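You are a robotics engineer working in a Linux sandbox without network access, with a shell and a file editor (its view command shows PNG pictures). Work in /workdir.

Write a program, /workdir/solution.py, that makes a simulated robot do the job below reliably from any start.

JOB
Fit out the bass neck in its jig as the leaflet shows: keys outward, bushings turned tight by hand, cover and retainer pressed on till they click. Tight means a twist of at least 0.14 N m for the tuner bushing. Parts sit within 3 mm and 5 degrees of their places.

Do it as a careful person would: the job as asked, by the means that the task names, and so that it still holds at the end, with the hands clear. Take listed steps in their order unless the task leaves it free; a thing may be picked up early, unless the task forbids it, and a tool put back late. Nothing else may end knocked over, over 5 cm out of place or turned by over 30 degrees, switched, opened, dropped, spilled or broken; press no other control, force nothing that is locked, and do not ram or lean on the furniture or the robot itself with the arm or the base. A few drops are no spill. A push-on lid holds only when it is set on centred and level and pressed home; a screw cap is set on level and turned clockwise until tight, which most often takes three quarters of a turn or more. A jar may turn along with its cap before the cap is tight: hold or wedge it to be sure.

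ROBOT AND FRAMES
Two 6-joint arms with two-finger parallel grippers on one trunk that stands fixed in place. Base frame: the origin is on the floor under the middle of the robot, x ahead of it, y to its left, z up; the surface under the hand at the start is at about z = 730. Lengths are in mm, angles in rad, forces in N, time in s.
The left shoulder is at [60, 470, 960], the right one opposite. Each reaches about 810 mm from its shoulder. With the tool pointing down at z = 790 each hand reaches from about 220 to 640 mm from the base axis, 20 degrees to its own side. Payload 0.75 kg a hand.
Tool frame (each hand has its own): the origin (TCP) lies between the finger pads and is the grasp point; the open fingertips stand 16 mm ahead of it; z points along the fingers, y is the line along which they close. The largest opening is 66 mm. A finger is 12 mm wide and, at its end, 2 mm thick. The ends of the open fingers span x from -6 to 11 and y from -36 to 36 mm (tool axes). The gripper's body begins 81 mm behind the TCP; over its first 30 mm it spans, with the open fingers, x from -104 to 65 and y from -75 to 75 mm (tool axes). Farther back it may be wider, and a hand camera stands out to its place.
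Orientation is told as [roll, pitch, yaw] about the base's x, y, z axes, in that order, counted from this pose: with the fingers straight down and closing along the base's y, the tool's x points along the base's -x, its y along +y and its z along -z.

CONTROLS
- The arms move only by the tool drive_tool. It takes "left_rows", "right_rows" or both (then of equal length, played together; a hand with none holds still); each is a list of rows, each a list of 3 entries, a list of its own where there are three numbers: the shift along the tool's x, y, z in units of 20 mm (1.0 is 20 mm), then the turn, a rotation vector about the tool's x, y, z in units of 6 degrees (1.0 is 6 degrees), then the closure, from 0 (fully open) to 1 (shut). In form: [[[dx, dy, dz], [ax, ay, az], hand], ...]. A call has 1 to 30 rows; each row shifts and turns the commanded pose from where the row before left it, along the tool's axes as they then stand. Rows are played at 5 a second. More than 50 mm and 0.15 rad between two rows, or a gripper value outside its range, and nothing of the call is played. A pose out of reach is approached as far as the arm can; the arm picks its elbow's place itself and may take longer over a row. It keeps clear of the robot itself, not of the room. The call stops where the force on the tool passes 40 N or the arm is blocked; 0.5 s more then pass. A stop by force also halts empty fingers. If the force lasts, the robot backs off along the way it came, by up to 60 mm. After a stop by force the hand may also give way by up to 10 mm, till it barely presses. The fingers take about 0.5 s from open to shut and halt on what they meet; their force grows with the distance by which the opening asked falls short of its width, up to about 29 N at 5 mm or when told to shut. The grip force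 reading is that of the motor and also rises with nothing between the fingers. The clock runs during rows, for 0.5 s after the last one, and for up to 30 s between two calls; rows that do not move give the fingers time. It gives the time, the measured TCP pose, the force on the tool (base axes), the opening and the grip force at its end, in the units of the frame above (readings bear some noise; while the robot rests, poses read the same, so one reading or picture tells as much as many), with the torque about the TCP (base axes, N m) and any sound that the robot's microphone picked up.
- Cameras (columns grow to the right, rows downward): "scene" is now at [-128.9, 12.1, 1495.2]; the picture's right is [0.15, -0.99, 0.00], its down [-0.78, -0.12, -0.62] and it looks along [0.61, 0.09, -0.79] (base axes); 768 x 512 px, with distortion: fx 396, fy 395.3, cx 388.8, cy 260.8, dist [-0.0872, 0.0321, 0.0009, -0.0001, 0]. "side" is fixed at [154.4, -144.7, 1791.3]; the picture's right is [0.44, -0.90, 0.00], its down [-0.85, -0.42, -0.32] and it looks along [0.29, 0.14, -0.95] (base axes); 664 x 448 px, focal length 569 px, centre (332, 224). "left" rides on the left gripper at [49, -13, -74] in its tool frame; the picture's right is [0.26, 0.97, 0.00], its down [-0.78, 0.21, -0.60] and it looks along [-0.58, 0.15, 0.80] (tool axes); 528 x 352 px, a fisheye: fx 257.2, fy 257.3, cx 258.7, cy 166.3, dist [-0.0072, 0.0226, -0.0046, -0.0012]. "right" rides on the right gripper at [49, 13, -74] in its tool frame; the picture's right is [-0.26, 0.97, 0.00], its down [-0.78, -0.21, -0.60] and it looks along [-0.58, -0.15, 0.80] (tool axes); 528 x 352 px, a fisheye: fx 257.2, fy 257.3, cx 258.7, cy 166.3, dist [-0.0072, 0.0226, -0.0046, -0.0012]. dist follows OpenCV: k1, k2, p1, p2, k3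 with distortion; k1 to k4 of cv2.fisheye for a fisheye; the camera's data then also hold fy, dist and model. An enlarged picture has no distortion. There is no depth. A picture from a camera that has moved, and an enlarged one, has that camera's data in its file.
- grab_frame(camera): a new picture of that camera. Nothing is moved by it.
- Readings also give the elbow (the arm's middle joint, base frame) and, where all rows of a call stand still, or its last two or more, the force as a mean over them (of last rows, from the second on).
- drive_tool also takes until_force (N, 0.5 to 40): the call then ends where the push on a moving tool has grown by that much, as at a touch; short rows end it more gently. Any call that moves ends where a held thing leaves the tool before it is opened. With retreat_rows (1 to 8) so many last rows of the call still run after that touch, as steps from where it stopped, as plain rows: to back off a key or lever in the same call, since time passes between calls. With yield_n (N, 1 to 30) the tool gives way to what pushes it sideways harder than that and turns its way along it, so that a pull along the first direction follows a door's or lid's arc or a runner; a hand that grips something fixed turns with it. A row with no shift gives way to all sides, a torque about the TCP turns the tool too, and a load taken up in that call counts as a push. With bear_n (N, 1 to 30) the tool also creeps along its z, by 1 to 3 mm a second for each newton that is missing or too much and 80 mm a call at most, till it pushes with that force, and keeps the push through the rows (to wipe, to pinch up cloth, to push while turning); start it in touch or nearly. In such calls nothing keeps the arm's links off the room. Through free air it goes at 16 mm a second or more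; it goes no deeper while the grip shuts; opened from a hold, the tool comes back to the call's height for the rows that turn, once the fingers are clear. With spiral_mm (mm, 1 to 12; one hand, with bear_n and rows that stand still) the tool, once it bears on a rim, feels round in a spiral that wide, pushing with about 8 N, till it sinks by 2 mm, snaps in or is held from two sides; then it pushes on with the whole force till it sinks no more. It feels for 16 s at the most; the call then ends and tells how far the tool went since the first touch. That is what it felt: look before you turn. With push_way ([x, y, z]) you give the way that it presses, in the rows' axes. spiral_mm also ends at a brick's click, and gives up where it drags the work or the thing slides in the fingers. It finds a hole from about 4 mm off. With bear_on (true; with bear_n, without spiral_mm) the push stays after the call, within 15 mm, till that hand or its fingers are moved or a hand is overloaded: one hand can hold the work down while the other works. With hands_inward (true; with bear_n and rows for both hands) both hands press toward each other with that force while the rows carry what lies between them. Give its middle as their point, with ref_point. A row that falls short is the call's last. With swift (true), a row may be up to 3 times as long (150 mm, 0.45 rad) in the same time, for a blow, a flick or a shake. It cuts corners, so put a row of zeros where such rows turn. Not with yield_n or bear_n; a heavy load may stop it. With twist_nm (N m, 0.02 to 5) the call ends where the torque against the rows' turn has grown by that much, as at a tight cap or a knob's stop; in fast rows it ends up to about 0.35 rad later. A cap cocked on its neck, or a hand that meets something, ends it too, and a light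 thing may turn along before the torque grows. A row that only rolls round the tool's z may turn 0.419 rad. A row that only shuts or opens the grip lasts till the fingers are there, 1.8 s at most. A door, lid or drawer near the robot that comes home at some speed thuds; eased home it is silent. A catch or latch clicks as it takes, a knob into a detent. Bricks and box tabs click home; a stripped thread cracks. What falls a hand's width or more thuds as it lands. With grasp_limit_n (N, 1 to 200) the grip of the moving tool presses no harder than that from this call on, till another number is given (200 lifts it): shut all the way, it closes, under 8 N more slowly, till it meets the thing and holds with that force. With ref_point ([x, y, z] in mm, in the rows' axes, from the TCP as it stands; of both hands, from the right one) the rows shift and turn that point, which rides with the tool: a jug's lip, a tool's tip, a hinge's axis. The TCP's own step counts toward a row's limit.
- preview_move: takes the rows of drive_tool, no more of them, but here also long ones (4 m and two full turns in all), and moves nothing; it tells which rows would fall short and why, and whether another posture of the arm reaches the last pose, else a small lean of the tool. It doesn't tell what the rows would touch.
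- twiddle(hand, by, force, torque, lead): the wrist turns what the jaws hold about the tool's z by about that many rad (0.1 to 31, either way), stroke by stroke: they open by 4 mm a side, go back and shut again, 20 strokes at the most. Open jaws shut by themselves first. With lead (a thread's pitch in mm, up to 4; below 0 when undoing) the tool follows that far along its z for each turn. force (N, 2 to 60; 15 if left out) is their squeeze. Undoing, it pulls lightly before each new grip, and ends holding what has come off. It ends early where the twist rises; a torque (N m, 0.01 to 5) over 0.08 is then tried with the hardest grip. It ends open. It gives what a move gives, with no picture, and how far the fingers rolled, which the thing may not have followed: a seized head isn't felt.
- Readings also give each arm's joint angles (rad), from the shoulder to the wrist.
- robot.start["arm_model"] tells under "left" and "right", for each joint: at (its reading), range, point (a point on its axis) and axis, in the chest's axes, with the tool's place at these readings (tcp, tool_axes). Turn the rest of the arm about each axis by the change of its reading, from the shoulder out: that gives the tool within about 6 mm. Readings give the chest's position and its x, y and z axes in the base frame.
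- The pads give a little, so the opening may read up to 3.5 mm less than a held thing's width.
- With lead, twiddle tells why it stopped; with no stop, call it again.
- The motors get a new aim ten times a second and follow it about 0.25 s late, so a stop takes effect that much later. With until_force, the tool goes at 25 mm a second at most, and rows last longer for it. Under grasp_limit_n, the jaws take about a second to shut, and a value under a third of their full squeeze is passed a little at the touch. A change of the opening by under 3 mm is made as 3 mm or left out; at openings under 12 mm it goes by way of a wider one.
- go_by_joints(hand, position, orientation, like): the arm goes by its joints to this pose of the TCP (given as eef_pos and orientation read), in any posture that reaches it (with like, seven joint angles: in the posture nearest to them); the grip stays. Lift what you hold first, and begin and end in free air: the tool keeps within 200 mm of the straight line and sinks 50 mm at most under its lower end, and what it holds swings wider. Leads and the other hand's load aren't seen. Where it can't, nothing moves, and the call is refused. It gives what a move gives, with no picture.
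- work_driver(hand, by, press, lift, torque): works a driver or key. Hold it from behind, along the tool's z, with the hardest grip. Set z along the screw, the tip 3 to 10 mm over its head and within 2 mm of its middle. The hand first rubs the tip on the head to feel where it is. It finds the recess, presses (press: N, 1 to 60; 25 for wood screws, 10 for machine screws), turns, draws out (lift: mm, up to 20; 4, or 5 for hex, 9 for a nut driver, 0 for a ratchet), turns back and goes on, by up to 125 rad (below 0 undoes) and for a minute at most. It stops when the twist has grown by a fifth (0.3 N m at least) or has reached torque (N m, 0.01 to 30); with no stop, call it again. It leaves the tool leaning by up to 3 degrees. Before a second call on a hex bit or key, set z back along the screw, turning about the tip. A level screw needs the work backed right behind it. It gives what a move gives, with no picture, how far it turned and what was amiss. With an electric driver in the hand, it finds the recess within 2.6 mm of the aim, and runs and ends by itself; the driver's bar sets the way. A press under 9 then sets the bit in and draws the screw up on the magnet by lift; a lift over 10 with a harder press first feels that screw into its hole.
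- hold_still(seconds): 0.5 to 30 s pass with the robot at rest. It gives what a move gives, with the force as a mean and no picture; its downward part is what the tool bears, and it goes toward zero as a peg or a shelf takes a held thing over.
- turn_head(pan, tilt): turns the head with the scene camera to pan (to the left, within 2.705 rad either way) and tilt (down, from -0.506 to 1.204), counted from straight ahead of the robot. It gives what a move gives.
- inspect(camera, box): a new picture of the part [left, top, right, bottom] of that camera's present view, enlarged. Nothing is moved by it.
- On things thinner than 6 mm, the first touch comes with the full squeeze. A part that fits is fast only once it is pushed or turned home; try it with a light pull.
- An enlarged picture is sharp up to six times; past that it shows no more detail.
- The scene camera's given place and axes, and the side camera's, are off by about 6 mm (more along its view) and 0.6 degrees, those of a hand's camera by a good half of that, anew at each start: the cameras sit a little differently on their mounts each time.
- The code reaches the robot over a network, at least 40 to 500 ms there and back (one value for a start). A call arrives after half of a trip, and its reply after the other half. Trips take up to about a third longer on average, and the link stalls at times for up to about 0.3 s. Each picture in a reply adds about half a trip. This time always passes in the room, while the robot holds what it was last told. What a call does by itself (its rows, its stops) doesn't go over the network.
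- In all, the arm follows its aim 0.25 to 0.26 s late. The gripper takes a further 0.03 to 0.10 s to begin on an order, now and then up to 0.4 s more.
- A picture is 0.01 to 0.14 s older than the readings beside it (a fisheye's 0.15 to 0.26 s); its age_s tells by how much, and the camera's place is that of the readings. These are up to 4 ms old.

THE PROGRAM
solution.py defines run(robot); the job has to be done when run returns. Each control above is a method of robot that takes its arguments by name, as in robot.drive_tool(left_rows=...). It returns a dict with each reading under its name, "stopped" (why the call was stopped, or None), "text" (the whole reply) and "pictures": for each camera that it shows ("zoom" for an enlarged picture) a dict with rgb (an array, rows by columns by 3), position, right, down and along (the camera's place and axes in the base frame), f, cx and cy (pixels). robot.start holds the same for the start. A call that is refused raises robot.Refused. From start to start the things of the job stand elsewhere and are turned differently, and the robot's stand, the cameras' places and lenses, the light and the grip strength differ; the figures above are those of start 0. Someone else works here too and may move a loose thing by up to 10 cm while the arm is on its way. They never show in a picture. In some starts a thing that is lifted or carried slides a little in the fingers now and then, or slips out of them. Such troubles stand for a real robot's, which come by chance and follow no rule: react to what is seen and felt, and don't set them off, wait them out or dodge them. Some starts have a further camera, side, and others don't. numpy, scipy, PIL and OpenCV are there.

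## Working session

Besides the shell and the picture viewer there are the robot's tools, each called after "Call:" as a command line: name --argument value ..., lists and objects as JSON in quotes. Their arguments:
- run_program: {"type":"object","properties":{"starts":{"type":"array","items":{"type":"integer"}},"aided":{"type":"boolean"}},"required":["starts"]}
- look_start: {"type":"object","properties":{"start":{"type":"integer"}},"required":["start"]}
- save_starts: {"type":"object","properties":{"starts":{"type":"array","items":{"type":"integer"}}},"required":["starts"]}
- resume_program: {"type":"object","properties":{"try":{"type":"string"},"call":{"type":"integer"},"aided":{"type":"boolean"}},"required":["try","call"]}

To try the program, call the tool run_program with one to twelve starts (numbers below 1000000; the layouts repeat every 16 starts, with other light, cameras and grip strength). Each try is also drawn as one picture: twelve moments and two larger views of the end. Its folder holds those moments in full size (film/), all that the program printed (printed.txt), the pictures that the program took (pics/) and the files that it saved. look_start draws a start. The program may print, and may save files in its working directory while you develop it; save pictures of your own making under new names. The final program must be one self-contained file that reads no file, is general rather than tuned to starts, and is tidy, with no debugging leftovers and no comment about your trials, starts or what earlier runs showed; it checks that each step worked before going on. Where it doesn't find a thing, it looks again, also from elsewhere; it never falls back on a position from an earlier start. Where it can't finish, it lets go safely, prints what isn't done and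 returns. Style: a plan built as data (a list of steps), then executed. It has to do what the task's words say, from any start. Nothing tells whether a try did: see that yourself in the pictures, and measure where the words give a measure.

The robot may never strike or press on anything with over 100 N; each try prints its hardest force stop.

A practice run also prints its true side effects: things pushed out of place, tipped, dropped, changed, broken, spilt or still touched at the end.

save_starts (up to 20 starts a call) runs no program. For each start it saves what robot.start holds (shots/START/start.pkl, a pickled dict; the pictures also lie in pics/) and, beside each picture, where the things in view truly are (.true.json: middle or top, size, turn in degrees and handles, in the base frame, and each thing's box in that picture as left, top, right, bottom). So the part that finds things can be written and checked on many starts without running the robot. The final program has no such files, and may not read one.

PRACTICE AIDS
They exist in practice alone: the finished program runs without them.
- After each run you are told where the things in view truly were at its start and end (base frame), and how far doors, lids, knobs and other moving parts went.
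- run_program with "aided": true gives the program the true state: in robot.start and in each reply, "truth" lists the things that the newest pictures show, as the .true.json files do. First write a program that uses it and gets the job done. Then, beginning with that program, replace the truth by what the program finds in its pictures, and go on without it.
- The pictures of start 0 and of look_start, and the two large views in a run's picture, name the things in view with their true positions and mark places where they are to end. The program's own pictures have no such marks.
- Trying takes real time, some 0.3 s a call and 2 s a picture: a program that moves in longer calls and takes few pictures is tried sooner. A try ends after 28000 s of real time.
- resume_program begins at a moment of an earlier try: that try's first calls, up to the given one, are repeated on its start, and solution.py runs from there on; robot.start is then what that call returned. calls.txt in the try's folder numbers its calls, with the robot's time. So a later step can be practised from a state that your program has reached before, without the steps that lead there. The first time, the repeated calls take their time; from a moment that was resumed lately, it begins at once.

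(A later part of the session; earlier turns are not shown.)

```bash
cd /workdir; sed -n 262,392p src/j_survey.py
```

```text
    def kit_fit(self, views, T, cov):
        return narrowed(views, self.kit.shape, T, cov, [(shape, T @ place) for shape, place in self.known()[1:]])

    def overview(self):
        """Find the kit with the head's camera; gives the whole picture and its enlarged tiles in the kit's frame,
        with their colours set so that the jig's plate is a light grey."""
        before = [] if self.kit_place is None else [self.kit_place]
        for pan, tilt in ((0.0, 0.95), (0.3, 0.85), (-0.3, 0.85)):
            self.robot.turn_head(pan=pan, tilt=tilt)
            whole = View(self.robot.grab_frame(camera="scene")["pictures"]["scene"])
            places = before + outlines(whole, self.kit.shape, np.array([500, 0, MAT_HEIGHT]), (350, 450))
            fit = max((self.kit_fit([whole], T, spread(8, 8, 0.8, 1.5)) for T in places), key=lambda fit: fit.score)
            if fit.score > (0.3 if before else 0.45):
                break
        else:
            raise Trouble("the jig is not seen")
        views = [whole]
        for foot in TILES:
            middle = np.clip(whole.project(apply(fit.T, foot + 8 * Z)), TILE_PIXELS, whole.size - TILE_PIXELS)
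            box = np.r_[middle - TILE_PIXELS, middle + TILE_PIXELS].round().astype(int)
            views.append(View(self.robot.inspect(camera="scene", box=box.tolist())["pictures"]["zoom"]))
        T = self.kit_fit(views + views, fit.T, spread(4, 6, 0.6, 0.6)).T
        upright = rot(np.cross(T[:3, 2], Z))
        self.place_kit(pose(upright @ T[:3, :3], whole.eye + upright @ (T[:3, 3] - whole.eye)))
        for view in views:
            view.T = inv(T) @ view.T
        if self.white is None:
            self.white = np.median(whole.sample(whole.project([(JIG_X, y, PLATE_Z) for y in range(-320, -190, 5)])), 0)
        for view in views:
            view.image *= 205 / self.white
        return views

    def place_kit(self, T):
        """Tell the arms where the kit stands, unless they know that already."""
        if self.kit_place is None or length(gap(self.kit_place, T) * (1, 1, 0, 0, 0, 400)) > 4:
            self.kit_place = T
            for arm in self.arms.values():
                arm.start_over(inv(T))

    def place_neck(self, views):
        """Find the neck: flat on the mat, or else on whatever it has come to rest on."""
        shape, fits = SHAPES["neck"], []
        for height, doubts in ((0, (4, 4, 0.02, 0.003, 0.01, 1)), *((height, (5, 5, 8, 2, 8, 1)) for height in (20, 0, 40, 60))):
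            fits += [narrowed(views, shape, T, about(apply(T, shape.middle), T, doubts), self.known()[:1])
                     for T in outlines(views[0], shape, np.array([60, 0, height]), (220, 160))]
            fit = max(fits, key=lambda fit: fit.score)
            if fit.score > 0.7:
                break
        if fit.score < 0.45:
            raise Trouble("the neck is not seen")
        flat = abs(fit.T[2, 3]) < 1 and fit.T[2, 2] > np.cos(DEG)
        cov = spread(0.5, 0.1, 0.02, 0.1) if flat else spread(1, 1, 0.3, 0.15)
        if self.neck is None:
            self.neck = Thing("neck", self.belief, fit.T, cov)
            self.things.append(self.neck)
        self.neck.put(at(*fit.T[:2, 3], 0, yaw_of(fit.T)) if flat else fit.T, cov)
        self.neck.sure = True

    def survey(self):
        """Park the arms and find anew where the loose parts lie."""
        self.park_both()
        views = self.overview()
        self.forget([thing for thing in self.things if thing.kind in LOOSE and not thing.fitted])
        if self.neck is None or not self.neck.fitted:
            self.place_neck(views)
        known, seen = self.known(), []
        for view, foot in zip(views[1:], TILES):
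            for corners in [LEAFLET] + [apply(self.neck.T, solid[2]) for solid in self.neck.shape.solids]:
                view.blank(corners)
            sift(view, foot)
            explain(view, known)
            seen += sightings(view, foot, TILE_HALF, list(filter(self.missing, LOOSE)), known, 0)
        seen = distinct(seen, 12)
        known += [(one.shape, one.T) for one in seen if one.worth > 45]
        wanted = [kind for kind in LOOSE if sum(one.kind == kind and one.worth > 45 for one in seen) < self.missing(kind)]
        for view, foot in zip(views[1:], TILES):
            seen += patches(view, foot, TILE_HALF, known, wanted)
        seen = distinct(seen, 12)
        self.leads = seen
        for kind in LOOSE:
            for one in [one for one in seen if one.kind == kind and one.worth > 35][:self.missing(kind)]:
                one.thing = Thing(kind, self.belief, one.T, one.cov)
                self.things.append(one.thing)
        for arm in self.arms.values():
            if not arm.oriented:
                self.orient(arm)

    def missing(self, kind):
        return KINDS[kind].count - len(self.parts(kind, True))

    def unconfirmed(self):
        return [kind for kind in LOOSE if sum(part.sure for part in self.parts(kind)) < self.missing(kind)]

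    def examine(self, kind, foot):
        """Look closely at a place, and put what is seen there in place of what was supposed."""
        known, views = self.known(), []
        for swing, tilt in ((0, -10), (75, 15), (-50, -30)):
            views.append(self.visit(foot + 10 * Z, 60 + 0.6 * SHAPES[kind].radius, swing, tilt))
            explain(views[-1], known)
            seen = (identified(views, foot, kind, [other for other in self.unconfirmed() if other != kind], known)
                    if len(views) > 1 else plain(views[0], foot, kind, known))
            if seen:
                break
        spots = [foot] + [one.foot for one in seen[:1]]
        spent = [lead for lead in self.leads if min(length((lead.foot - spot)[:2]) for spot in spots) < 12]
        self.leads = [lead for lead in self.leads if lead not in spent]
        self.forget([lead.thing for lead in spent if lead.thing])
        for one in seen[:1]:
            part = Thing(one.kind, self.belief, one.T, one.cov * (1.0 if one.level else 0.1))
            self.things.append(part)
            self.aim_view(views[-1])
            part.sure = self.measure(views[-1], part, FAINTEST[part.kind]).found
            if part.sure:
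                return part
            self.forget([part])

    def refind(self, part):
        """Look anew where a part was last; if it is gone from there, no loose part is trusted any more."""
        part.sure = False
        foot = foot_of(part.shape, grounded(part.kind, part.T, part.centre + 1000 * Z, self.known())[0])
        try:
            found = part is not self.neck and self.examine(part.kind, foot)
        finally:
            self.forget([part] * (part in self.things and part is not self.neck))
        if not found or found.kind != part.kind:
            self.leads, self.mishap = [], None if part is self.neck else foot
            for thing in self.things:
                thing.sure = thing.fitted

    def scan(self, foot, kinds):
        """What a wide view from a hand shows of such parts round a point, beside those that are accounted for."""
```

```bash
cd /workdir; cat src/l_spanner.py src/m_job.py src/n_run.py
```

```text
# ------------------------------------------------------------------- bushings

HEX_WIDTH, SIXTH = 18.9, np.pi / 3
HEX_TIPS, CLEAR_WIDTH = FACE_Z + WASHER_Z + 1.9, 34.0
# Readings of the twist, which hold about 0.05 N m of the wrist's own friction.
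SNUG, FIRM, TIGHT = 0.13, 0.19, 0.245


class Spanner:
    """A hand that works on the bushing on one post, swinging about the post's axis between two headings."""

    def __init__(self, cell, arm, goal):
        self.cell, self.arm, self.post = cell, arm, goal[:2, 3]
        self.snug, self.flats = False, OPENING
        yaws, options = np.arange(-180, 360, 10) * DEG, []
        for self.tilt in np.array([0, *range(10, 46, 5)]) * DEG:
            tools = np.array([self.tool(yaw) for yaw in yaws])
            costs = arm.strain(tools) + (self.tilt / (40 * DEG)) ** 2
            for k in np.flatnonzero(np.isfinite(costs[:36])):
                if cell.room(shifted(tools[k], 25 * Z), CLEAR_WIDTH, cap=4.0) < 3:
                    costs[k::36] = np.inf
            for steps, extra in ((18, 0), (12, 0.15), (6, 0.7)) if self.tilt == 0 else ((12, 0.45), (6, 0.7)):
                means = np.lib.stride_tricks.sliding_window_view(costs, steps + 1).mean(1)
                options.append((means.min() + extra, self.tilt, *yaws[means.argmin() + np.array([0, steps])]))
        cost, self.tilt, self.end, self.start = min(options)
        if cost == np.inf:
            raise Trouble("a post is out of reach")

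    def tool(self, yaw, height=HEX_TIPS, behind=None):
        """The fingers' lowest corners are at this height, and so far behind the post.
        Upright, the hand turns by its wrist alone."""
        if behind is None:
            behind = 5.2 * (1 - (self.tilt / (42 * DEG)) ** 2) if self.tilt else 8.9
        return tool_at(np.r_[self.post, height] - behind * rz(yaw) @ X, yaw, self.tilt) @ at(-8.9, 0, -TIP[2])

    def come_over(self, T, width):
        self.arm.closure = 1 - width / OPENING
        self.cell.travel(self.arm, shifted(T, 28 * Z))

    def jiggle(self, yaw):
        """Push the washer under a loose bushing to and fro, so that the bushing's tube can drop through it."""
        arm = self.arm
        arm.phase += 2.4
        middle = (self.start + self.end) / 2 + 0.4 * (self.start - self.end) * np.sin(arm.phase)
        T = self.tool(middle + wrap(yaw - middle, SIXTH), FACE_Z, 2.7 if self.tilt else 5.2)
        self.come_over(T, CLEAR_WIDTH)
        arm.settle(shifted(T, 5 * Z), 1.0, 3)
        arm.follow(arm.line(shifted(T, -0.5 * Z), 3), pushing(2))
        arm.grip(24.5)
        ahead = np.cross(T[:3, 1], Z)
        stops = [4.5 * (-1) ** k * T[:3, 1] + np.sin(arm.phase + k) * ahead for k in range(7)] + [np.zeros(3)]
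        arm.follow([arm.joints(shifted(T, stop)) for stop in np.repeat(stops, 3, 0)], pushing(2))
        arm.grip(CLEAR_WIDTH)
        arm.move(shifted(T, 32 * Z), 9)

    def twist(self):
        """The torque that the wrist feels against a clockwise turn."""
        return -self.arm.moment @ tool_reading(self.arm.reply, self.arm.hand)[:3, 2]

    def get_round(self, T, slack):
        """See to it that the open fingers stand at T beside the bushing, at most so much lower."""
        for _ in range(12):
            miss = gap(T, self.arm.tool)
            if length(miss[:2]) < 2.5 and -slack < miss[2] < 1.8:
                return
            self.arm.settle(T, 0.0, 1)
        raise Trouble("the fingers do not get round a bushing")

    def heading(self):
        """Where the hand is in its swing."""
        return self.end + wrap(yaw_of(self.arm.tool @ pose(DOWN)) - self.end - 1.5) + 1.5

    def swing(self, yaw, **options):
        """Grip the bushing where the hand stands and turn it to a heading, bearing down to keep the tuner in its pocket."""
        arm, T, angle = self.arm, self.arm.tool, yaw - self.heading()
        T = at(*-self.post, 0) @ shifted(T, T[:3, 1] * (T[:2, 1] @ (self.post - T[:2, 3])))
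        turns = np.linspace(0, angle, int(abs(angle) / 0.14) + 2)[1:]
        return arm.follow([arm.joints(at(*self.post, 0, turn) @ T) for turn in turns], pushing(3.5), 0, **options)

    def tight(self, twists):
        """Whether the twist has stayed high, or is firm enough for the hexagon to prise the fingers apart."""
        prised = self.arm.width > self.flats + 0.55
        return len(twists) > 2 and np.mean(twists[-3:]) > TIGHT or len(twists) > 1 and prised and np.mean(twists[-2:]) > FIRM

    def stroke(self, yaw):
        """Turn from a heading toward the end of the swing, in small steps while the bushing resists.
        Gives the heading reached and whether the bushing is tight."""
        arm, trim, twists = self.arm, self.arm.trim.copy(), []
        while yaw > self.end + DEG:
            if self.snug:
                yaw = max(yaw - 4 * DEG, self.end)
                self.swing(yaw)
                twists.append(self.twist())
                self.snug = len(twists) < 7 or max(twists[-4:]) > SNUG
            else:
                self.snug, twists = self.swing(self.end, twist_nm=SNUG), []
                yaw = min(self.heading(), yaw) if self.snug else self.end
            arm.trim = trim.copy()
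            if arm.width < HEX_WIDTH - 4:
                break
            self.flats = min(self.flats, arm.width)
            if self.tight(twists):
                return yaw, True
        return yaw, False

    def tighten(self, yaw, height):
        """Run the bushing down from this height, stroke by stroke, till it is tight."""
        arm, turns = self.arm, 0.0
        yaw = self.start - (self.start - yaw) % SIXTH
        self.come_over(self.tool(yaw), CLEAR_WIDTH)
        for _ in range(60):
            rise = 0.6 * np.clip(height - turns - 1.3, 0, 3)
            self.get_round(self.tool(yaw, HEX_TIPS + rise), 1.2 + rise)
            reached, tight = self.stroke(yaw)
            if tight:
                arm.grip(CLEAR_WIDTH)
                return arm.move(shifted(arm.tool, 30 * Z), 9)
            turns += (yaw - reached) / (2 * np.pi) * (abs(arm.width + 1 - HEX_WIDTH) < 1.2)
            if turns > 7:
                break
            rise, trim = 0.6 * np.clip(height - turns - 1.3, 0, 3), arm.trim.copy()
            back = [arm.joints(self.tool(heading, HEX_TIPS + rise))
                    for heading in np.linspace(reached, self.start, int((self.start - reached) / 0.14) + 2)[1:]]
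            arm.follow(back, width=CLEAR_WIDTH)
            arm.trim, yaw = trim + 0.4 * np.clip(back[-1] - arm.q, -0.008, 0.008), self.start
        raise Trouble("a bushing does not get tight")
# -------------------------------------------------------------------- the job

POCKETS = [at(JIG_X + x, y, POCKET_Z, 0 if x > 0 else np.pi) for x, y in HOLES]
NECK_HOME, HEADSTOCK = at(JIG_X, 0, NECK_Z), np.array([0, -255.0, 0])
ASSEMBLY = joined([(SHAPES["neck"], NECK_HOME)] + [(SHAPES["tuner"], T) for T in POCKETS])
SIDINGS = [(x, y, 0) for y in range(-365, -466, -20) for x in range(10, 231, 22)] + [(228, -120, 0), (228, -70, 0)]
# How far a fitted part may be seen to stand and to lean from its goal (mm, degrees).
SLACK = {"tuner": (1.5, 3.5), "washer": (2.8, 15), "nut": (2.0, 4.5), "cover": (2.5, 8), "retainer": (2.5, 10)}


def sits(part, goal, ease=1.0):
    (shift, tilt), miss = ease * np.array(SLACK[part.kind]), gap(goal, part.T)[:3]
    return (length(miss * (1, 1, 1 if miss[2] > 0 else 0.3)) < shift and angle_between(goal[:3, 2], part.T[:3, 2]) < tilt * DEG
            and abs(wrap(yaw_of(part.T) - yaw_of(goal), 2 * np.pi / KINDS[part.kind].folds)) < 8 * DEG)


def covered(points):
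    """Whether any of these points lies under or close beside the neck and its tuners once they are in the jig."""
    return min(ASSEMBLY.clearance(ring(points[:, :2], z), 20.0).min() for z in (21.0, 35.0)) < 8


class Fitter(Hands):
    """The steps of the leaflet. Each raises Trouble unless it is seen to have worked."""

    def __init__(self, robot):
        super().__init__(robot)
        self.threaded, self.clicks_due = None, {}

    def recover(self, lost):
        """Let go with both hands, and look anew for a part that is lost or was held."""
        for arm in self.arms.values():
            lost = arm.held or lost
            if not arm.parked:
                with contextlib.suppress(Trouble, self.robot.Refused):
                    self.let_go(arm)
        self.allow_drift(1.2)
        if lost:
            self.threaded = None
            with contextlib.suppress(Trouble, self.robot.Refused):
                self.refind(lost)

    def accept(self, arm, part, goal, ease=1.0):
        """Count a part as fitted only if it is seen at its goal."""
        part.fitted = False
        self.see(arm, part, spread(3, 3, 8, 8))
        if not sits(part, goal, ease):
            raise Trouble(f"the {part.kind} does not sit right")
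        part.fitted = True

    def in_place(self, kind, goals):
        """Whether the next part of a kind sits at one of these goals already; it then counts as fitted."""
        part = self.find(kind)
        part.fitted = any(sits(part, goal) for goal in goals)
        return part.fitted

    def vacant(self, kind, goals):
        taken = [part.T[:2, 3] for part in self.parts(kind, True)]
        return [T for T in goals if all(length(T[:2, 3] - place) > 20 for place in taken)]

    def clear_jig(self):
        """Move aside the parts that the keys or the neck would cover."""
        for _ in range(8):
            part = next((thing for thing in self.things if thing.kind in LOOSE and thing.kind != "tuner" and not thing.fitted
                         and covered(apply(thing.T, thing.shape.corners))), None)
            if part is None:
                return
            if not part.sure:
                self.examine(part.kind, part.centre * (1, 1, 0))
                continue
            spots = [T for T in self.roomy(SIDINGS, part) if not covered(ring(circle(30, *T[:2, 3]), 0))]
            arm, _, goal = self.bring(part.kind, [T @ rest for T in spots[:4] for rest in KINDS[part.kind].rests([Z])[:12]])
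            self.set_down(arm, goal)
        raise Trouble("the jig is not clear")

    def fit_tuner(self):
        goals = self.vacant("tuner", POCKETS)
        if self.in_place("tuner", goals):
            return
        arm, part, goal = self.bring("tuner", goals)
        self.seat(arm, goal, PLATE_Z - POCKET_Z, (2.3, 2.0))
        arm.follow(arm.line(self.holding_at(arm, goal), 2), pushing(3))
        self.release(arm, goal, spread(0.5, 1.5, 3, 1.5))
        self.accept(arm, part, goal)

    def recheck(self, *kinds):
        """Look again at the fitted parts of these kinds; one that has left its place counts as loose again."""
        for part in [part for kind in kinds for part in self.parts(kind, True)]:
            self.accept(self.face(part.centre, 80), part, part.T, 1.4)

    def neck_is_home(self, arms=None):
        """Whether the neck is seen to lie in the jig at both of its ends."""
        def worst():
            return max(length(apply(self.neck.T, end) - apply(NECK_HOME, end)) / most
                       for end, most in ((HEADSTOCK, 1.6), (290 * Y, 3.0)))

        if worst() < 3:
            for swing in (-70, 70, 0):
                self.visit(apply(NECK_HOME, HEADSTOCK + HEAD_Z * Z), 70, swing, 0, arms=arms, size=300)
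        return worst() < 1

    def fit_neck(self):
        self.find("neck")
        if not self.neck_is_home():
            if self.neck.T[0, 3] < JIG_X - 60:
                self.recheck("tuner")
            if not self.neck_is_home([self.lay_neck()]):
                raise Trouble("the neck does not sit right")
        self.neck.fitted = True

    def lay_neck(self):
        """One hand holds the neck where it balances; the other, which is returned, watches the holes meet the posts."""
        arm, neck, goal = self.bring("neck", [NECK_HOME])
        head, rim = apply(goal, HEADSTOCK), POCKET_Z + POST_TOP - NECK_Z
        watcher, T = self.vantage(head + 50 * Z, 70, 0, -15, [other for other in self.arms.values() if other is not arm], 45)
        watcher.closure, watcher.parked = 0.0, False
        self.cross(watcher, T)
        self.bearings(watcher, head, 300, neck)

        def watch():
            self.check_hold(arm, apply(neck.T, HEADSTOCK + HEAD_Z * Z), watcher, 300)
            return apply(neck.T, HEADSTOCK) - head

        arm.move(self.holding_at(arm, pose(goal[:3, :3], neck.T[:3, 3] * (1, 1, 0)), NECK_Z + rim + 19), 8)
        self.check_hold(arm, size=340)
        arm.follow(arm.paced([arm.q, *arm.line(self.holding_at(arm, goal, rim + 19), 30)], 12))
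        watch()
        for attempt in range(6):
            arm.settle(self.holding_at(arm, goal, rim + 11), 1.2, 3, apply(self.belief[neck], HEADSTOCK))
            if length(watch()[:2]) < 2.0:
                arm.move(self.holding_at(arm, goal, rim - 12), 5)
                height = watch()[2]
                if height < rim - 2.5:
                    break
                arm.move(shifted(arm.tool, 22 * Z), 6)
        else:
            raise Trouble("the neck does not go over the posts")
        for attempt in range(8):
            if height > 5 and attempt < 3:
                arm.follow(arm.line(self.holding_at(arm, goal, 1), 4), pushing(2 * attempt))
            else:
                arm.stir(self.holding_at(arm, goal), 1.2 + 0.3 * attempt, pushing(4))
            height = watch()[2]
            if height < 1.2:
                break
        self.release(arm, goal, about(head, goal, (0.7, 0.7, 2, 0.3, 0.5, 0.1)))
        self.bearings(arm, neck.centre, 340)
        return watcher

    def posts(self, kind, height, turns):
        """The poses at this height on the posts that have no part of this kind yet."""
        return self.vacant(kind, [at(*tuner.T[:2, 3], height, turn) for tuner in self.parts("tuner", True) for turn in turns])

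    def slide_on(self, arm, goal, height):
        """Put the held part over its post and down to so high above the goal, as far as the fingers allow."""
        part = arm.held
        self.seat(arm, goal, POCKET_Z + POST_TOP - goal[2, 3], (3.0, 2.7), 2.5)
        height = max(height, self.free_rise(arm, goal))
        for attempt in range(5):
            arm.move(self.holding_at(arm, goal, max(height, part.T[2, 3] - goal[2, 3] - 12) - 0.7), 3)
            above = part.T[2, 3] - goal[2, 3]
            if above < height + 2 + 0.5 * attempt:
                return
            if arm.force[2] > 3:
                arm.stir(self.holding_at(arm, goal, above - 2), 1.5, pushing(1))
        raise Trouble(f"the {part.kind} sticks on its post")

    def fit_washer(self):
        goals = self.posts("washer", FACE_Z, [0])
        if self.in_place("washer", goals):
            return
        arm, part, goal = self.bring("washer", goals)
        self.slide_on(arm, goal, 0.0)
        self.release(arm, goal, spread(1.0, 0.5, 1, 1))
        self.accept(arm, part, goal)

    def height_of(self, arm, part, goal):
        """How far a bushing is seen to stand above its goal."""
        part.put(pose(rz(yaw_of(part.T)), goal[:3, 3] + 5 * Z), spread(0.4, 4, 1, 15))
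        self.see(arm, part)
        return part.T[2, 3] - goal[2, 3]

    def fit_bushing(self):
        """Put a bushing on a post, unless one is loose there already, and turn it tight."""
        if self.threaded is None:
            arm, part, goal = self.bring("bushing", self.posts("bushing", FACE_Z + WASHER_Z - TUBE_Z, TURNS[:4]))
            self.slide_on(arm, goal, TUBE_Z + 0.5)
            self.release(arm, shifted(goal, 7.5 * Z), spread(0.4, 3, 1, 10))
            self.threaded = arm, part, goal
        arm, part, goal = self.threaded
        spanner = Spanner(self, arm, goal)
        for attempt in itertools.count():
            height = self.height_of(arm, part, goal)
            if height < 6.5:
                break
            if attempt == 8:
                raise Trouble("a bushing does not pass its washer")
            spanner.jiggle(yaw_of(part.T))
        spanner.tighten(yaw_of(part.T), height)
        if self.height_of(arm, part, goal) > 1.8:
            raise Trouble("a bushing is not down on its washer")
        part.fitted, self.threaded = True, None

    def insert(self, kind, goals, rim, sinks):
        """Put a part into its hole in the neck, whose rim it meets so high above its goal."""
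        arm, part, goal = self.bring(kind, goals)
        for _ in range(3):
            self.seat(arm, goal, rim, sinks)
            arm.follow(arm.line(self.holding_at(arm, goal, self.free_rise(arm, goal)), 2), pushing(3))
            self.check_hold(arm, goal[:3, 3] + rim * Z)
            if length(gap(goal, part.T)[:2]) < 2.2 and angle_between(goal[:3, 2], part.T[:3, 2]) < 12 * DEG:
                break
        self.release(arm, goal, spread(0.4, 1.5, 2, 1))
        return arm, part, goal

    def fit_nut(self):
        goals = [self.neck.T @ at(0, NUT_Y, SLOT_Z, turn) for turn in (0, np.pi)]
        if not self.in_place("nut", goals):
            self.accept(*self.insert("nut", goals, BOARD_Z - SLOT_Z, (3.5, 1.5)))

    def click_in(self, kind, home, rim, sinks):
        clicks, goal = self.clicks_due.setdefault(kind, self.clicks + 1), self.neck.T @ home
        if self.clicks >= clicks and self.in_place(kind, [goal]):
            return
        arm, part, goal = self.insert(kind, [goal], rim, sinks)
        self.see(arm, part, spread(3, 3, 8, 8))
        if length(gap(goal, part.T)[:3] * (1, 1, 0.4)) > 2:
            raise Trouble(f"the {kind} is not in its hole")
        arm = self.press(part, clicks)
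        if self.clicks < clicks:
            raise Trouble(f"the {kind} does not click")
        part.put(goal, spread(0.4, 1, 1, 1))
        self.accept(arm, part, goal)

    def fit_cover(self):
        self.click_in("cover", at(0, COVER_Y, HEAD_Z - TAB_Z), TAB_Z, (3.0, 0.5))

    def fit_retainer(self):
        self.click_in("retainer", at(*RETAINER_XY, HEAD_Z - PIN_Z), PIN_Z, (3.0, 1.5))

    def check_all(self):
        self.recheck("nut", "cover", "retainer")
# ------------------------------------------------------------------- the plan

# A step with a kind is done as long as so many parts of that kind are fitted; any other, once it has worked.
Step = collections.namedtuple("Step", "name action kind count", defaults=(None, 1))
FIVE = range(1, 6)
PLAN = [
    Step("find the jig, the neck and the parts", Fitter.survey),
    Step("clear the jig", Fitter.clear_jig),
    *(Step(f"set tuner {k} in its pocket, key outward", Fitter.fit_tuner, "tuner", k) for k in FIVE),
    Step("lay the neck over the posts", Fitter.fit_neck, "neck"),
    *(Step(f"put washer {k} on its post", Fitter.fit_washer, "washer", k) for k in FIVE),
    *(Step(f"turn bushing {k} tight", Fitter.fit_bushing, "bushing", k) for k in FIVE),
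    Step("set the nut in its slot", Fitter.fit_nut, "nut"),
    Step("press the cover on", Fitter.fit_cover, "cover"),
    Step("press the retainer on", Fitter.fit_retainer, "retainer"),
    Step("see that the small parts still sit", Fitter.check_all),
]
ATTEMPTS = 10


def attempt(fitter, step):
    """Whether a step works; if not, both hands let go."""
    fitter.allow_drift(0.3)
    try:
        step.action(fitter)
    except (Trouble, fitter.robot.Refused) as trouble:
        print(f"Could not {step.name}: {trouble}.")
        fitter.recover(getattr(trouble, "lost", None))
        return False
    return True


def run(robot):
    fitter, worked, tries = Fitter(robot), set(), collections.Counter()
    while True:
        undone = [step for step in PLAN if (len(fitter.parts(step.kind, True)) < step.count if step.kind else step not in worked)]
        if not undone or tries[undone[0]] == ATTEMPTS:
            break
        tries[undone[0]] += 1
        if attempt(fitter, undone[0]):
            worked.add(undone[0])
    with contextlib.suppress(Trouble, robot.Refused):
        fitter.park_both()
    print("Not done: " + "; ".join(step.name for step in undone) + "." if undone else "The neck is fitted out.")
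```

```bash
cd /workdir; cat src/i_plan.py; cat dev/harness.py dev/e19.py
```

```text
# ------------------------------------------------------------------ regrasping

TIP = np.array([3.7, 0.0, 16.0])
TURNS = np.arange(24) * 15 * DEG
# The costs of a grip that is better avoided by moving the part first, and of one with a finger far below the other.
POOR, ROLLED_GRIP = 3.0, 15.0


def across(turns):
    return [np.array([np.cos(a), np.sin(a), 0.0]) for a in turns]


class Pinch:
    """Two faces to hold a part by: their middle, the line across them, and how far the tips pass.
    With corner, it is the tips' lowest corner that passes; steep limits the tool's slant."""

    def __init__(self, point, axis, width, depth, cost=0.0, corner=False, steep=False):
        self.point, self.axis, self.width = np.array(point, float), axis, width
        self.depth, self.cost, self.corner, self.steep = depth, cost, corner, steep

    def turned(self, S):
        return Pinch(apply(S, self.point), apply(S, self.axis), self.width, self.depth, self.cost)

    def tools(self):
        """The tool poses, in the part's frame, that make this pinch."""
        first = unit(np.cross(self.axis, np.cross(self.axis, Z if abs(self.axis[2]) < 0.9 else X)))
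        for angle in np.arange(72) * 5 * DEG:
            z = rot(angle * self.axis) @ first
            R = np.c_[np.cross(self.axis, z), self.axis, z]
            if self.corner:
                down = R.T @ Z * np.sign(z[2])
                contact = TIP + np.clip(down[0] / 0.2, -1, 1) * (3.6 * X + down * down[0]) - self.depth * down
            else:
                contact = TIP - self.depth * Z
            if not self.steep or abs(z[2]) > 0.85:
                yield pose(R, self.point - R @ contact)


def resting(shape, up):
    """The pose of a shape that rests on the plane z = 0 with this direction of its own upward."""
    up = unit(np.array(up, float))
    R = rot(unit(np.cross(up, Z) + 1e-9 * X) * angle_between(up, Z))
    return pose(R, -(R @ shape.middle) * (1, 1, 0) - Z * (shape.corners @ up).min())


class Kind:
    """How parts of one kind lie and can be held. Stands are the upward directions with which they can be set down,
    leans those from which they fall on to a stand, and lies those in which they may be found.
    They look the same after 1/folds of a turn, and may be let fall by drop. A squeeze of more than touch
    may shoot them out of the fingers unless they sit well in them."""

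    def __init__(self, name, count, stands, lies, pinches, leans=(), folds=1, drop=0.0, touch=200):
        self.shape, self.count, self.stands, self.lies, self.leans = SHAPES[name], count, stands, lies, leans
        self.pinches, self.folds, self.drop, self.touch = pinches, folds, drop, touch

    def tip_over(self, up, other):
        """The least angle by which a part has to be tipped to change one upward direction for another."""
        return min(angle_between(rz(2 * np.pi * k / self.folds) @ up, np.array(other)) for k in range(self.folds))

    def rests(self, ups):
        """The poses, turned all round, in which a part rests at the origin with these directions upward."""
        return [at(0, 0, 0, turn) @ resting(self.shape, up) for up in ups
                for turn in (TURNS[:len(TURNS) // self.folds] if abs(up[2]) == 1 else TURNS)]

    def grips(self):
        """All tool poses round the part at which only the pads touch it, with their pinches."""
        grips = [(G, pinch) for pinch in self.pinches for G in pinch.tools()
                 if all(room_between(shape, G @ place, self.shape, np.eye(4), 1.0) > 0
                        for shape, place in hand_at(pinch.width + 1.5 + 30 * abs(pinch.axis[2])))]
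        turns = [at(0, 0, 0, 2 * np.pi * k / self.folds) for k in range(self.folds)]
        return (np.array([S @ G for S in turns for G, _ in grips]),
                [pinch.turned(S) for S in turns for _, pinch in grips])


KINDS = {
    "neck": Kind("neck", 1, [], [Z], [Pinch((0, NECK_BALANCE, 17), side * ry(roll * DEG) @ X, 50.8, 8, abs(roll) / 5)
                                      for side in (1, -1) for roll in (0, 4, 8, -4, -8)]),
    "tuner": Kind("tuner", 5, [Z], [Z, (0.11, 0.92, -0.37), (-0.21, -0.95, -0.22), (-0.2, -0.98, 0), (0.14, 0.99, 0),
                                    (0.99, 0, -0.11), (-0.61, 0, -0.79)],
                  [Pinch((0, 0, height), axis, 9.2, depth, cost) for axis in across(TURNS)
                   for height, depth, cost in ((33, 8, 0), (29, 4, 1.2), (48, 4, 2))],
                  leans=[(0, 0.37, 0.93), (0, -0.37, 0.93), (0.37, 0, 0.93)]),
    "washer": Kind("washer", 5, [Z], [Z], [Pinch((0, 0, 1), Y, 21.5, 3.5, 0, True), Pinch((0, 0, 1), Y, 21.5, 0.8, 1, True)],
                   folds=24, drop=3.5, touch=12),
    "bushing": Kind("bushing", 5, [Z, Y], [Z, -Z, Y, (0, 0.95, 0.32)],
                    [Pinch((0, 0, 13.6), Y, 18.9, 2.0, 0, True), Pinch((0, 0, 13.6), X, 21.5, 3.5, POOR),
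                     Pinch((0, 0, 2), X, 11.8, 8.0, POOR)], leans=[X], folds=6),
    "nut": Kind("nut", 1, [Z, Y], [Z, -Z, Y],
                [Pinch((0, 0, 7), Y, 5, 1.5, 0, True), Pinch((12, 0, 7), Y, 5, 1.5, 1.0, True),
                 Pinch((-12, 0, 7), Y, 5, 1.5, 1.0, True), Pinch((0, 0, 5.5), X, 45.3, 2, 0.3, True),
                 Pinch((0, 1, 4.5), X, 45.3, 0, 1.5), Pinch((0, -1, 4.5), X, 45.3, 0, 1.5),
                 Pinch((0, 3.5, 5.5), X, 45.3, 2, 0.8, steep=True), Pinch((0, -3.5, 5.5), X, 45.3, 2, 0.8, steep=True)],
                leans=[(0, 0.26, 0.97), (0, 0.87, -0.5)], folds=2, drop=1.0, touch=10),
    "cover": Kind("cover", 1, [Z, (0.95, 0, 0.3), (-0.95, 0, 0.3)],
                  [Z, -Z, (0.83, 0.13, 0.54), (-0.83, 0.13, 0.54), (0.65, 0, 0.76), (-0.65, 0, 0.76), (0.99, 0.16, 0), (-0.99, 0.16, 0)],
                  [Pinch((0, 0, 8.4), side * axis, width, depth, cost, True) for side in (1, -1)
                   for axis, width, depth, cost in ((Y, 30.8, 2.7, 0), (Y, 30.8, 1.4, 0.9), (X, 18.3, 4.5, POOR))],
                  leans=[(0.97, 0.16, -0.17), (-0.97, 0.16, -0.17)], drop=2.5, touch=10),
    "retainer": Kind("retainer", 1, [Z, X], [Z, -Z, X, (0.88, 0, 0.47)], [Pinch((0, 0, 14.3), Y, 16, 3.0, 0, True)],
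                     folds=24, drop=1.0, touch=10),
}
PALM_CORNERS = np.vstack([np.c_[corners, np.ones(8)] for _, _, corners in SHAPES["palm"].solids])


def tip_corners(width):
    return np.array([[x, y, TIP[2]] for x in (-1.5, 8.9) for y in (-width / 2, width / 2)])


class Carry:
    """One hand takes a part by a grip and sets it down at a pose, which may be its final one."""

    def __init__(self, arm, grip, pinch, goal, final, poor):
        self.arm, self.grip, self.pinch, self.goal, self.final, self.poor = arm, grip, pinch, goal, final, poor


class Planner:
    """Finds the cheapest chain of carries that brings a part to one of its goals."""

    def __init__(self, cell, part):
        self.cell, self.part, self.kind = cell, part, KINDS[part.kind]
        self.grips, self.pinches = self.kind.grips
        self.arms = list(cell.arms.values())
        self.extra = np.array([pinch.cost for pinch in self.pinches])
        self.tips = np.array([apply(G, tip_corners(pinch.width)) for G, pinch in zip(self.grips, self.pinches)])

    def heights(self, points, floor):
        """How far points are above a level floor, or with none given, from whatever stands there."""
        if floor is not None:
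            return points[..., 2] - floor
        return self.cell.clearance(points.reshape(-1, 3), self.part, 0.0).reshape(points.shape[:2])

    def costs(self, T, floor=None):
        """For each hand and grip, how awkward it is to take the part at T, and to leave it there."""
        slant = np.arccos(np.clip(-self.grips[:, :3, 2] @ T[2, :3], -1, 1))
        low = (T[2] @ self.grips @ PALM_CORNERS.T).min(1)
        upright = np.flatnonzero((slant < 62 * DEG) & (low > (TABLE_Z if floor is None else -1)))
        costs = np.full((2, 2, len(self.grips)), np.inf, np.float32)
        if len(upright):
            tools, tips = T @ self.grips[upright], apply(T, self.tips[upright])
            awkward = 1 + (slant / (40 * DEG)) ** 2 + np.clip(1 - low / 10, 0, 1) + self.extra
            plain = [awkward[upright] + arm.strain(tools) for arm in self.arms]
            for table, rise in zip(costs, (0.0, self.kind.drop)):
                table[:, upright] = np.where(self.heights(tips + rise * Z, floor).min(1) > -0.3, plain, np.inf)
            costs[0][:, upright] += ROLLED_GRIP * (np.abs(tools[:, 2, 1]) > 0.4)
        return costs.reshape(2, -1)

    def crowding(self, T, index, leaving):
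        """The cost of what stands near a grip that takes or leaves the part at T."""
        index %= len(self.grips)
        tool, width, drop = T @ self.grips[index], self.pinches[index].width, self.kind.drop * leaving
        if min(self.cell.room(shifted(tool, drop * Z), opening, self.part, cap=1.0) for opening in (width, width + 4)) < -0.4:
            return np.inf
        room = self.cell.room(shifted(tool, 8 * Z), width + 10, self.part, cap=7.0)
        cost = np.inf if room < 0.5 else (1 - room / 7) ** 2 * 2
        if leaving or cost == np.inf:
            return cost
        cramped = self.cell.room(shifted(tool, 1.5 * Z), width + 8, self.part, cap=1.0) < 0
        return cost + POOR * cramped + 0.6 * (LEEWAY - self.cell.leeway(tool, width, self.part)[0])

    def spots(self):
        """Places where the part may be set down on its way, each with the height of the floor round it."""
        places = [(x, y, z) for x, z in ((JIG_X, POCKET_Z), (66, 0), (0, 0)) for y in range(-300, 101, 40) if z == 0 or y > -140]
        pegs = [T for T in WASHER_PEGS if self.part.kind == "washer"
                and all(length(other.centre - T[:3, 3]) > 20 for other in self.cell.parts("washer") if other is not self.part)]
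        return [(T, T[2, 3]) for T in self.cell.roomy(places, self.part)] + [(T, 0.0) for T in pegs]

    def plan(self, goals):
        """The first carry of the best chain, if there is one. Ever more ways to set the part down are tried as needed."""
        part, kind, count = self.part, self.kind, len(self.grips)
        places = [part.T, *goals]
        table = [self.costs(T) for T in places]
        for tool in self.cell.grips_tried:
            apart = np.linalg.norm((part.T @ self.grips - tool) * (20, 20, 20, 1), axis=(1, 2))
            table[0][0] += np.tile(1.5 * (apart < 16) + 1.5 * (apart < 5), 2)
        for costs in table[1:]:
            costs[1] += 10 * np.tile(self.extra >= POOR, 2)
        cost, chain = self.search(places, np.array(table), len(goals), 1, 1)
        leans = [up for up in kind.leans if part.T[2, 2] < 0.9 and kind.tip_over(part.T[2, :3], up) > 35 * DEG]
        for ups, bearable in ((kind.stands, 7), (leans, 7), (kind.lies[1:], 40)):
            if cost > bearable and ups:
                for (spot, floor), rest in itertools.product(self.spots(), kind.rests(ups)):
                    places.append(spot @ rest)
                    table.append(self.costs(places[-1], floor))
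                longer = self.search(places, np.array(table), len(goals), 2, 5)
                cost, chain = longer if longer[0] + (ups is kind.stands) < cost else (cost, chain)
        if chain is None:
            return None
        (_, taken), (place, left) = chain[:2]
        grip, pinch = self.grips[taken % count], self.pinches[taken % count]
        return Carry(self.arms[taken // count], grip, pinch, places[place] @ self.grips[left % count] @ inv(grip),
                     place <= len(goals), pinch.cost + self.crowding(part.T, taken, False) >= POOR)

    def search(self, places, table, goals, fewest, most):
        """The cost and the (place, grip) pairs of the cheapest of the shortest chains of carries.
        What stands around is checked as needed."""
        take, leave = table.transpose(1, 0, 2)
        alike, checked = np.arange(take.shape[1]).reshape(2, self.kind.folds, -1), set()
        for _ in range(400):
            to_go = [np.where((np.arange(len(places)) - 1) % len(places) < goals, 0, np.inf)]
            held = []
            while len(held) < fewest or to_go[-1][0] == np.inf:
                ends = np.flatnonzero(np.isfinite(to_go[-1]))
                if len(held) == most or not len(ends):
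                    return np.inf, None
                best = (leave[ends] + to_go[-1][ends, None]).min(0)[alike].min(1, keepdims=True)
                held.append(np.broadcast_to(best, alike.shape).ravel())
                useful = np.flatnonzero(np.isfinite(held[-1]))
                to_go.append((take[:, useful] + held[-1][useful]).min(1, initial=np.inf))
            chain, place = [], 0
            for holding, rest in zip(held[::-1], to_go[-2::-1]):
                grip = np.argmin(take[place] + holding)
                hand, _, k = np.unravel_index(grip, alike.shape)
                same = alike[hand, :, k]
                end, fold = divmod(np.argmin(leave[:, same] + rest[:, None]), len(same))
                chain += [(place, grip), (end, same[fold])]
                place = end
            fresh = {(k % 2, *pair) for k, pair in enumerate(chain)} - checked
            if not fresh:
                return to_go[-1][0], chain
            for leaving, place, grip in fresh:
                (take, leave)[leaving][place, grip] += self.crowding(places[place], grip, leaving)
            checked |= fresh
        return np.inf, None
# ------------------------------------------------------------ dev harness
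import pickle, os, sys, time, types
np.set_printoptions(precision=2,suppress=True,linewidth=200)
class Proxy:
    def __init__(s,robot): s.robot=robot; s.start=robot.start; s.Refused=robot.Refused; s.calls=0; s.truth=robot.start.get('truth'); s.t=robot.start['t']
    def __getattr__(s,name):
        f=getattr(s.robot,name)
        def call(**k):
            r=f(**k); s.calls+=1; s.last=r; s.truth=r.get('truth') or s.truth; s.t=r.get('t',s.t)
            if name in('inspect','grab_frame'): p=next(iter(r['pictures'].values())); s.picture={**p,'rgb':cv2.imencode('.png',np.asarray(p['rgb']))[1]}
            for line in r['text'].split('\n'):
                if any(w in line.lower() for w in ('sound','click','thud','crack','heard')): print('   [%d] %s'%(s.calls,line[:200]))
            return r
        return call
class _P(pickle.Pickler):
    def persistent_id(s,o):
        if isinstance(o,Proxy): return ('robot',)
        if isinstance(o,Shape):
            for k,v in SHAPES.items():
                if v is o: return ('shape',k)
        if isinstance(o,(type,types.FunctionType)) and globals().get(o.__name__) is o and o.__module__==Shape.__module__: return ('g',o.__name__)
class _U(pickle.Unpickler):
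    def persistent_load(s,p): return s.robot if p[0]=='robot' else SHAPES[p[1]] if p[0]=='shape' else globals()[p[1]]
def checkpoint(cell,name,**extra):
    rb=cell.robot
    with open(f'state_{name}.pkl','wb') as f: _P(f).dump((cell,extra,rb.calls,rb.start,rb.truth))
    print(f'-- checkpoint {name} call {rb.calls} t {rb.t}')
def restore(robot,path):
    with open(path,'rb') as f:
        u=_U(f); u.robot=robot; cell,extra,robot.calls,robot.start,robot.truth=u.load()
    for a in cell.arms.values():
        if a.trim.ndim==2: a.trim=np.zeros(6); a.synced=True
        a.balks=getattr(a,'balks',[]); a.phase=getattr(a,'phase',0.); a.clicks=getattr(a,'clicks',0); a.oriented=getattr(a,'oriented',True)
    if not hasattr(cell,'leads'):
        cell.leads=[]; cell.kit_place=None; cell.neck=cell.things[[t.kind for t in cell.things].index('neck')]
        for t in cell.things: t.sure=True
    cell.mishap=getattr(cell,'mishap',None); cell.grips_tried=getattr(cell,'grips_tried',[]); cell.threaded=getattr(cell,'threaded',None); cell.clicks_due=getattr(cell,'clicks_due',{}); cell.white=getattr(cell,'white',np.full(3,205.,np.float32))
    return cell,extra
def drive(robot,steps=None,state=None,attempts=5,skip=False):
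    import traceback
    rb=Proxy(robot); f=restore(rb,'/workdir/runs/'+state)[0] if state else Fitter(rb); done=[]; worked={0,1} if state else set(); tries=collections.Counter()
    try:
        while True:
            todo=[k for k in (steps or range(len(PLAN))) if (len(f.parts(PLAN[k].kind,True))<PLAN[k].count if PLAN[k].kind else k not in worked)]
            if not todo: break
            k=todo[0]
            if tries[k]==attempts:
                print(f'!! gave up at step {k} call {rb.calls}')
                if not skip or k<8: break
                steps=[j for j in steps if j!=k]; continue
            tries[k]+=1
            print(f'#### step {k} {PLAN[k][0]} call {rb.calls} t {rb.t}')
            if attempt(f,PLAN[k]): worked.add(k); checkpoint(f,str(k)); done.append(f'{k}:{rb.calls}')
        f.park_both()
    except Exception: print('!! '+traceback.format_exc()[-700:])
    print('== done',*done[-3:],'t',rb.t,'cpu %.0f'%time.process_time()); return f
_recover=Fitter.recover
def _rec(s,lost):
    print(f'!!   at call {s.robot.calls}'); _recover(s,lost); checkpoint(s,f'r{s.robot.calls}')
Fitter.recover=_rec
def dots(view,items,txt=None):
    im=view.rgb[...,::-1].copy()
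    for shape,T,others in items:
        t=Trace(view,shape,T,others,most=1200)
        if not len(t.uv): continue
        for u,q in zip(t.uv,t.support()):
            cv2.circle(im,(int(u[0]*16),int(u[1]*16)),10,(255,255,0) if q>.4 else (0,0,255),-1,cv2.LINE_AA,4)
    if txt: cv2.putText(im,txt,(5,15),0,.5,(0,255,255))
    return im
def shot(cell,view,txt=''):
    items=[(t.shape,t.T,[(o.shape,o.T) for o in cell.things if o is not t]) for t in cell.things]
    cv2.imwrite(f'ov_{cell.robot.calls:04d}.jpg',dots(view,items,f'{cell.robot.calls} {txt}'),[1,88])
def six(g): return '['+' '.join('%.2f'%v for v in g[:3])+' | '+' '.join('%.1f'%(v/DEG) for v in g[3:])+']'
def truth_list(rb,n):
    out=[]
    for t in (rb.truth['things'] if isinstance(rb.truth,dict) else rb.truth):
        c=np.array(t['centre'])-(n[0],n[1],740); z=t['foot_top_z'][0]-740; y=t['yaw']*DEG; k=t['name'].split()[-1]
        if k=='tuner': y+=np.pi/2; c=c-rz(y)@(21.3,-6.8,0)
        if k in('nut','neck'): y+=np.pi/2
        out.append((k,at(c[0],c[1],z,y),t))
    return out
def truth_setup(cell):
    rb=cell.robot; things=rb.truth['things'] if isinstance(rb.truth,dict) else rb.truth
    cell.n=n=[t['centre'] for t in things if 'neck' in t['name']][0][:2]
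    for a in cell.arms.values(): a.stand(inv(at(n[0],n[1],740)))
    for k,T,t in truth_list(rb,n):
        if t['tilt']<3: cell.things.append(Thing(k,cell.belief,T,spread(1,.1,.1,.3 if k=='neck' else 3)))
def traced(cls,name,show):
    f=getattr(cls,name)
    def g(s,*a,**k):
        pre=show(s,None,True,*a,**k); r=f(s,*a,**k); show(s,(r,pre),False,*a,**k); return r
    setattr(cls,name,g)
_line=[]
def _measure(s,r,before,view,thing,*a,**k):
    if before: return thing.T.copy()
    f,T0=r
    if f.span>120 or thing.kind not in('kit','neck'): _line.append(f'{thing.kind}:{f.score:.2f}/{f.span:.0f}'+('' if f.found else '!')+(' d'+six(gap(T0,thing.T)) if thing.kind!='kit' and length(gap(T0,thing.T)*[1,1,1,30,30,30])>.8 else ''))
    s._view=view
    if k.get('shape'): s._in=1; _look(s,None,False,view.arm); _line.clear()
def _look(s,r,before,arm,*a,**k):
    if before: _line.clear(); s._in=getattr(s,'_in',0)+1; return
    s._in-=1
    if not s._in:
        print(f'  [{s.robot.calls}] look {arm.hand[0]}',*_line); shot(s,s._view); v=s._view; del s._view
        pickle.dump(dict(T=v.T,blind=np.packbits(v.blind),pic=s.robot.picture,things=[(t.kind,t.T,t.sure,t.fitted) for t in s.things]),open(f'view_{s.robot.calls:04d}.pkl','wb'))
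def _examine(s,r,before,kind,foot):
    if before: return time.process_time(),s.robot.calls,list(s.things)
    new=[t for t in s.things if t not in r[1][2]]
    print(f'[{s.robot.calls}] examine {kind}',foot.round(),'->',[(t.kind,t.T[:3,3].round(1),'up',t.T[2,:3].round(2),round(yaw_of(t.T)/DEG)) for t in new],_line[-1:],f'calls {s.robot.calls-r[1][1]} cpu {time.process_time()-r[1][0]:.1f}')
    if hasattr(s,'_view'): shot(s,s._view,'examined'); del s._view
def _survey(s,r,before):
    if before: return time.process_time()
    print(f'[{s.robot.calls}] t={s.robot.t} survey cpu {time.process_time()-r[1]:.0f} neck',six(gap(np.eye(4),s.neck.T)))
    for k in LOOSE: print('    ',k,*[f'{l.worth:.0f}{"*" if l.thing else ""}@({l.foot[0]:.0f},{l.foot[1]:.0f},{l.foot[2]:.0f})' +(f't{np.degrees(np.arccos(np.clip(l.T[2,2],-1,1))):.0f}' if l.T[2,2]<.99 else '') for l in s.leads if l.kind==k])
def _settle(s,r,before,T,*a,**k):
    if before: return s.robot.calls
    print(f'  [{s.robot.calls}] settle {s.robot.calls-r[1]}x',gap(T,s.tool)[:3])
def _move(s,r,before,T,*a,**k):
    if not before: print(f'  [{s.robot.calls}] move',gap(T,s.tool)[:3],'F',s.force)
_jl=[]
def _follow(s,r,before,path,wrench=0.,*a,**k):
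    if before: return s.q.copy(),s.trim.copy()
    if not _jl: _jl.append(open('joints.pkl','wb'))
    pickle.dump(dict(call=s.robot.calls,t=s.robot.t,hand=s.hand,q0=r[1][0],trim=r[1][1],path=np.array(path),wrench=wrench,load=s.load.copy(),q=s.q.copy(),aim=joints_for(s.hand,s.aim)[0],F=s.force,M=s.moment,w=s.width,held=s.held and s.held.kind,by=sys._getframe(2).f_code.co_name,stop=r[0]),_jl[0]); _jl[0].flush()
    if not before and (np.any(wrench) or a or 'width' in k or sys._getframe(2).f_code.co_name=='pick'): print(f'  [{s.robot.calls}] push',gap(s.place_of(path[-1]),s.tool)[:3],'F',s.force,'w',s.width,'Mz %.2f'%(-s.moment@tool_reading(s.reply,s.hand)[:3,2]),'STOP' if r[0] else '')
def _grip(s,r,before,w,*a,**k):
    if not before: print(f'  [{s.robot.calls}] grip {w:.0f} ->',s.width,s.reply[s.hand+'_finger_force'])
def _plan(s,r,before,*a,**k):
    if before: return time.process_time()
    if r[0] is None: print('plan: none'); return
    c=r[0]; U=s.part.T@c.grip; V=c.goal@c.grip; tl=lambda U:round(angle_between(U[:3,2],-Z)/DEG*np.sign(-U[2,0]))
    print(f'[{s.cell.robot.calls}] t={s.cell.robot.t} plan {s.part.kind} {c.arm.hand} final={c.final} from',s.part.T[:3,3].round(),'to',c.goal[:3,3].round(),f'tilt {tl(U)} {tl(V)} st {[round(float(joints_for(c.arm.hand,inv(c.arm.base)@W)[1])) for W in (U,V)]} w={c.pinch.width} d={c.pinch.depth} poor={c.poor} cpu {time.process_time()-r[1]:.1f}')
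def _span(s,r,before,*a):
    if not before: s.cell._spanner=s; print(f'  spanner {s.arm.hand} tilt {s.tilt/DEG:.0f} from {s.start/DEG:.0f} to {s.end/DEG:.0f} stretch',[round(float(joints_for(s.arm.hand,inv(s.arm.base)@s.tool(y))[1])) for y in (s.start,(s.start+s.end)/2,s.end)])
def _shove(s,r,before,part,least):
    if not before and r[0]: print(f'[{s.robot.calls}] shove',r[0])
for _c,_n,_f in ((Hands,'shove',_shove),(Spanner,'__init__',_span),(Cell,'measure',_measure),(Cell,'look',_look),(Cell,'bearings',_look),(Scout,'examine',_examine),(Scout,'survey',_survey),(Arm,'settle',_settle),(Arm,'move',_move),(Arm,'follow',_follow),(Arm,'grip',_grip),(Planner,'plan',_plan)): traced(_c,_n,_f)
PLAN[0]=PLAN[0]._replace(action=Fitter.survey)
import builtins
_log=[]
def print(*a,**k):
    if not _log: _log.append(open('log.txt','w',buffering=1))
    builtins.print(*a,**k,file=_log[0])
    if str(a[0]).startswith(('==','!!','Could not','Not done','The neck')): builtins.print(*a,**k)
def run(robot): drive(robot,attempts=6)
```

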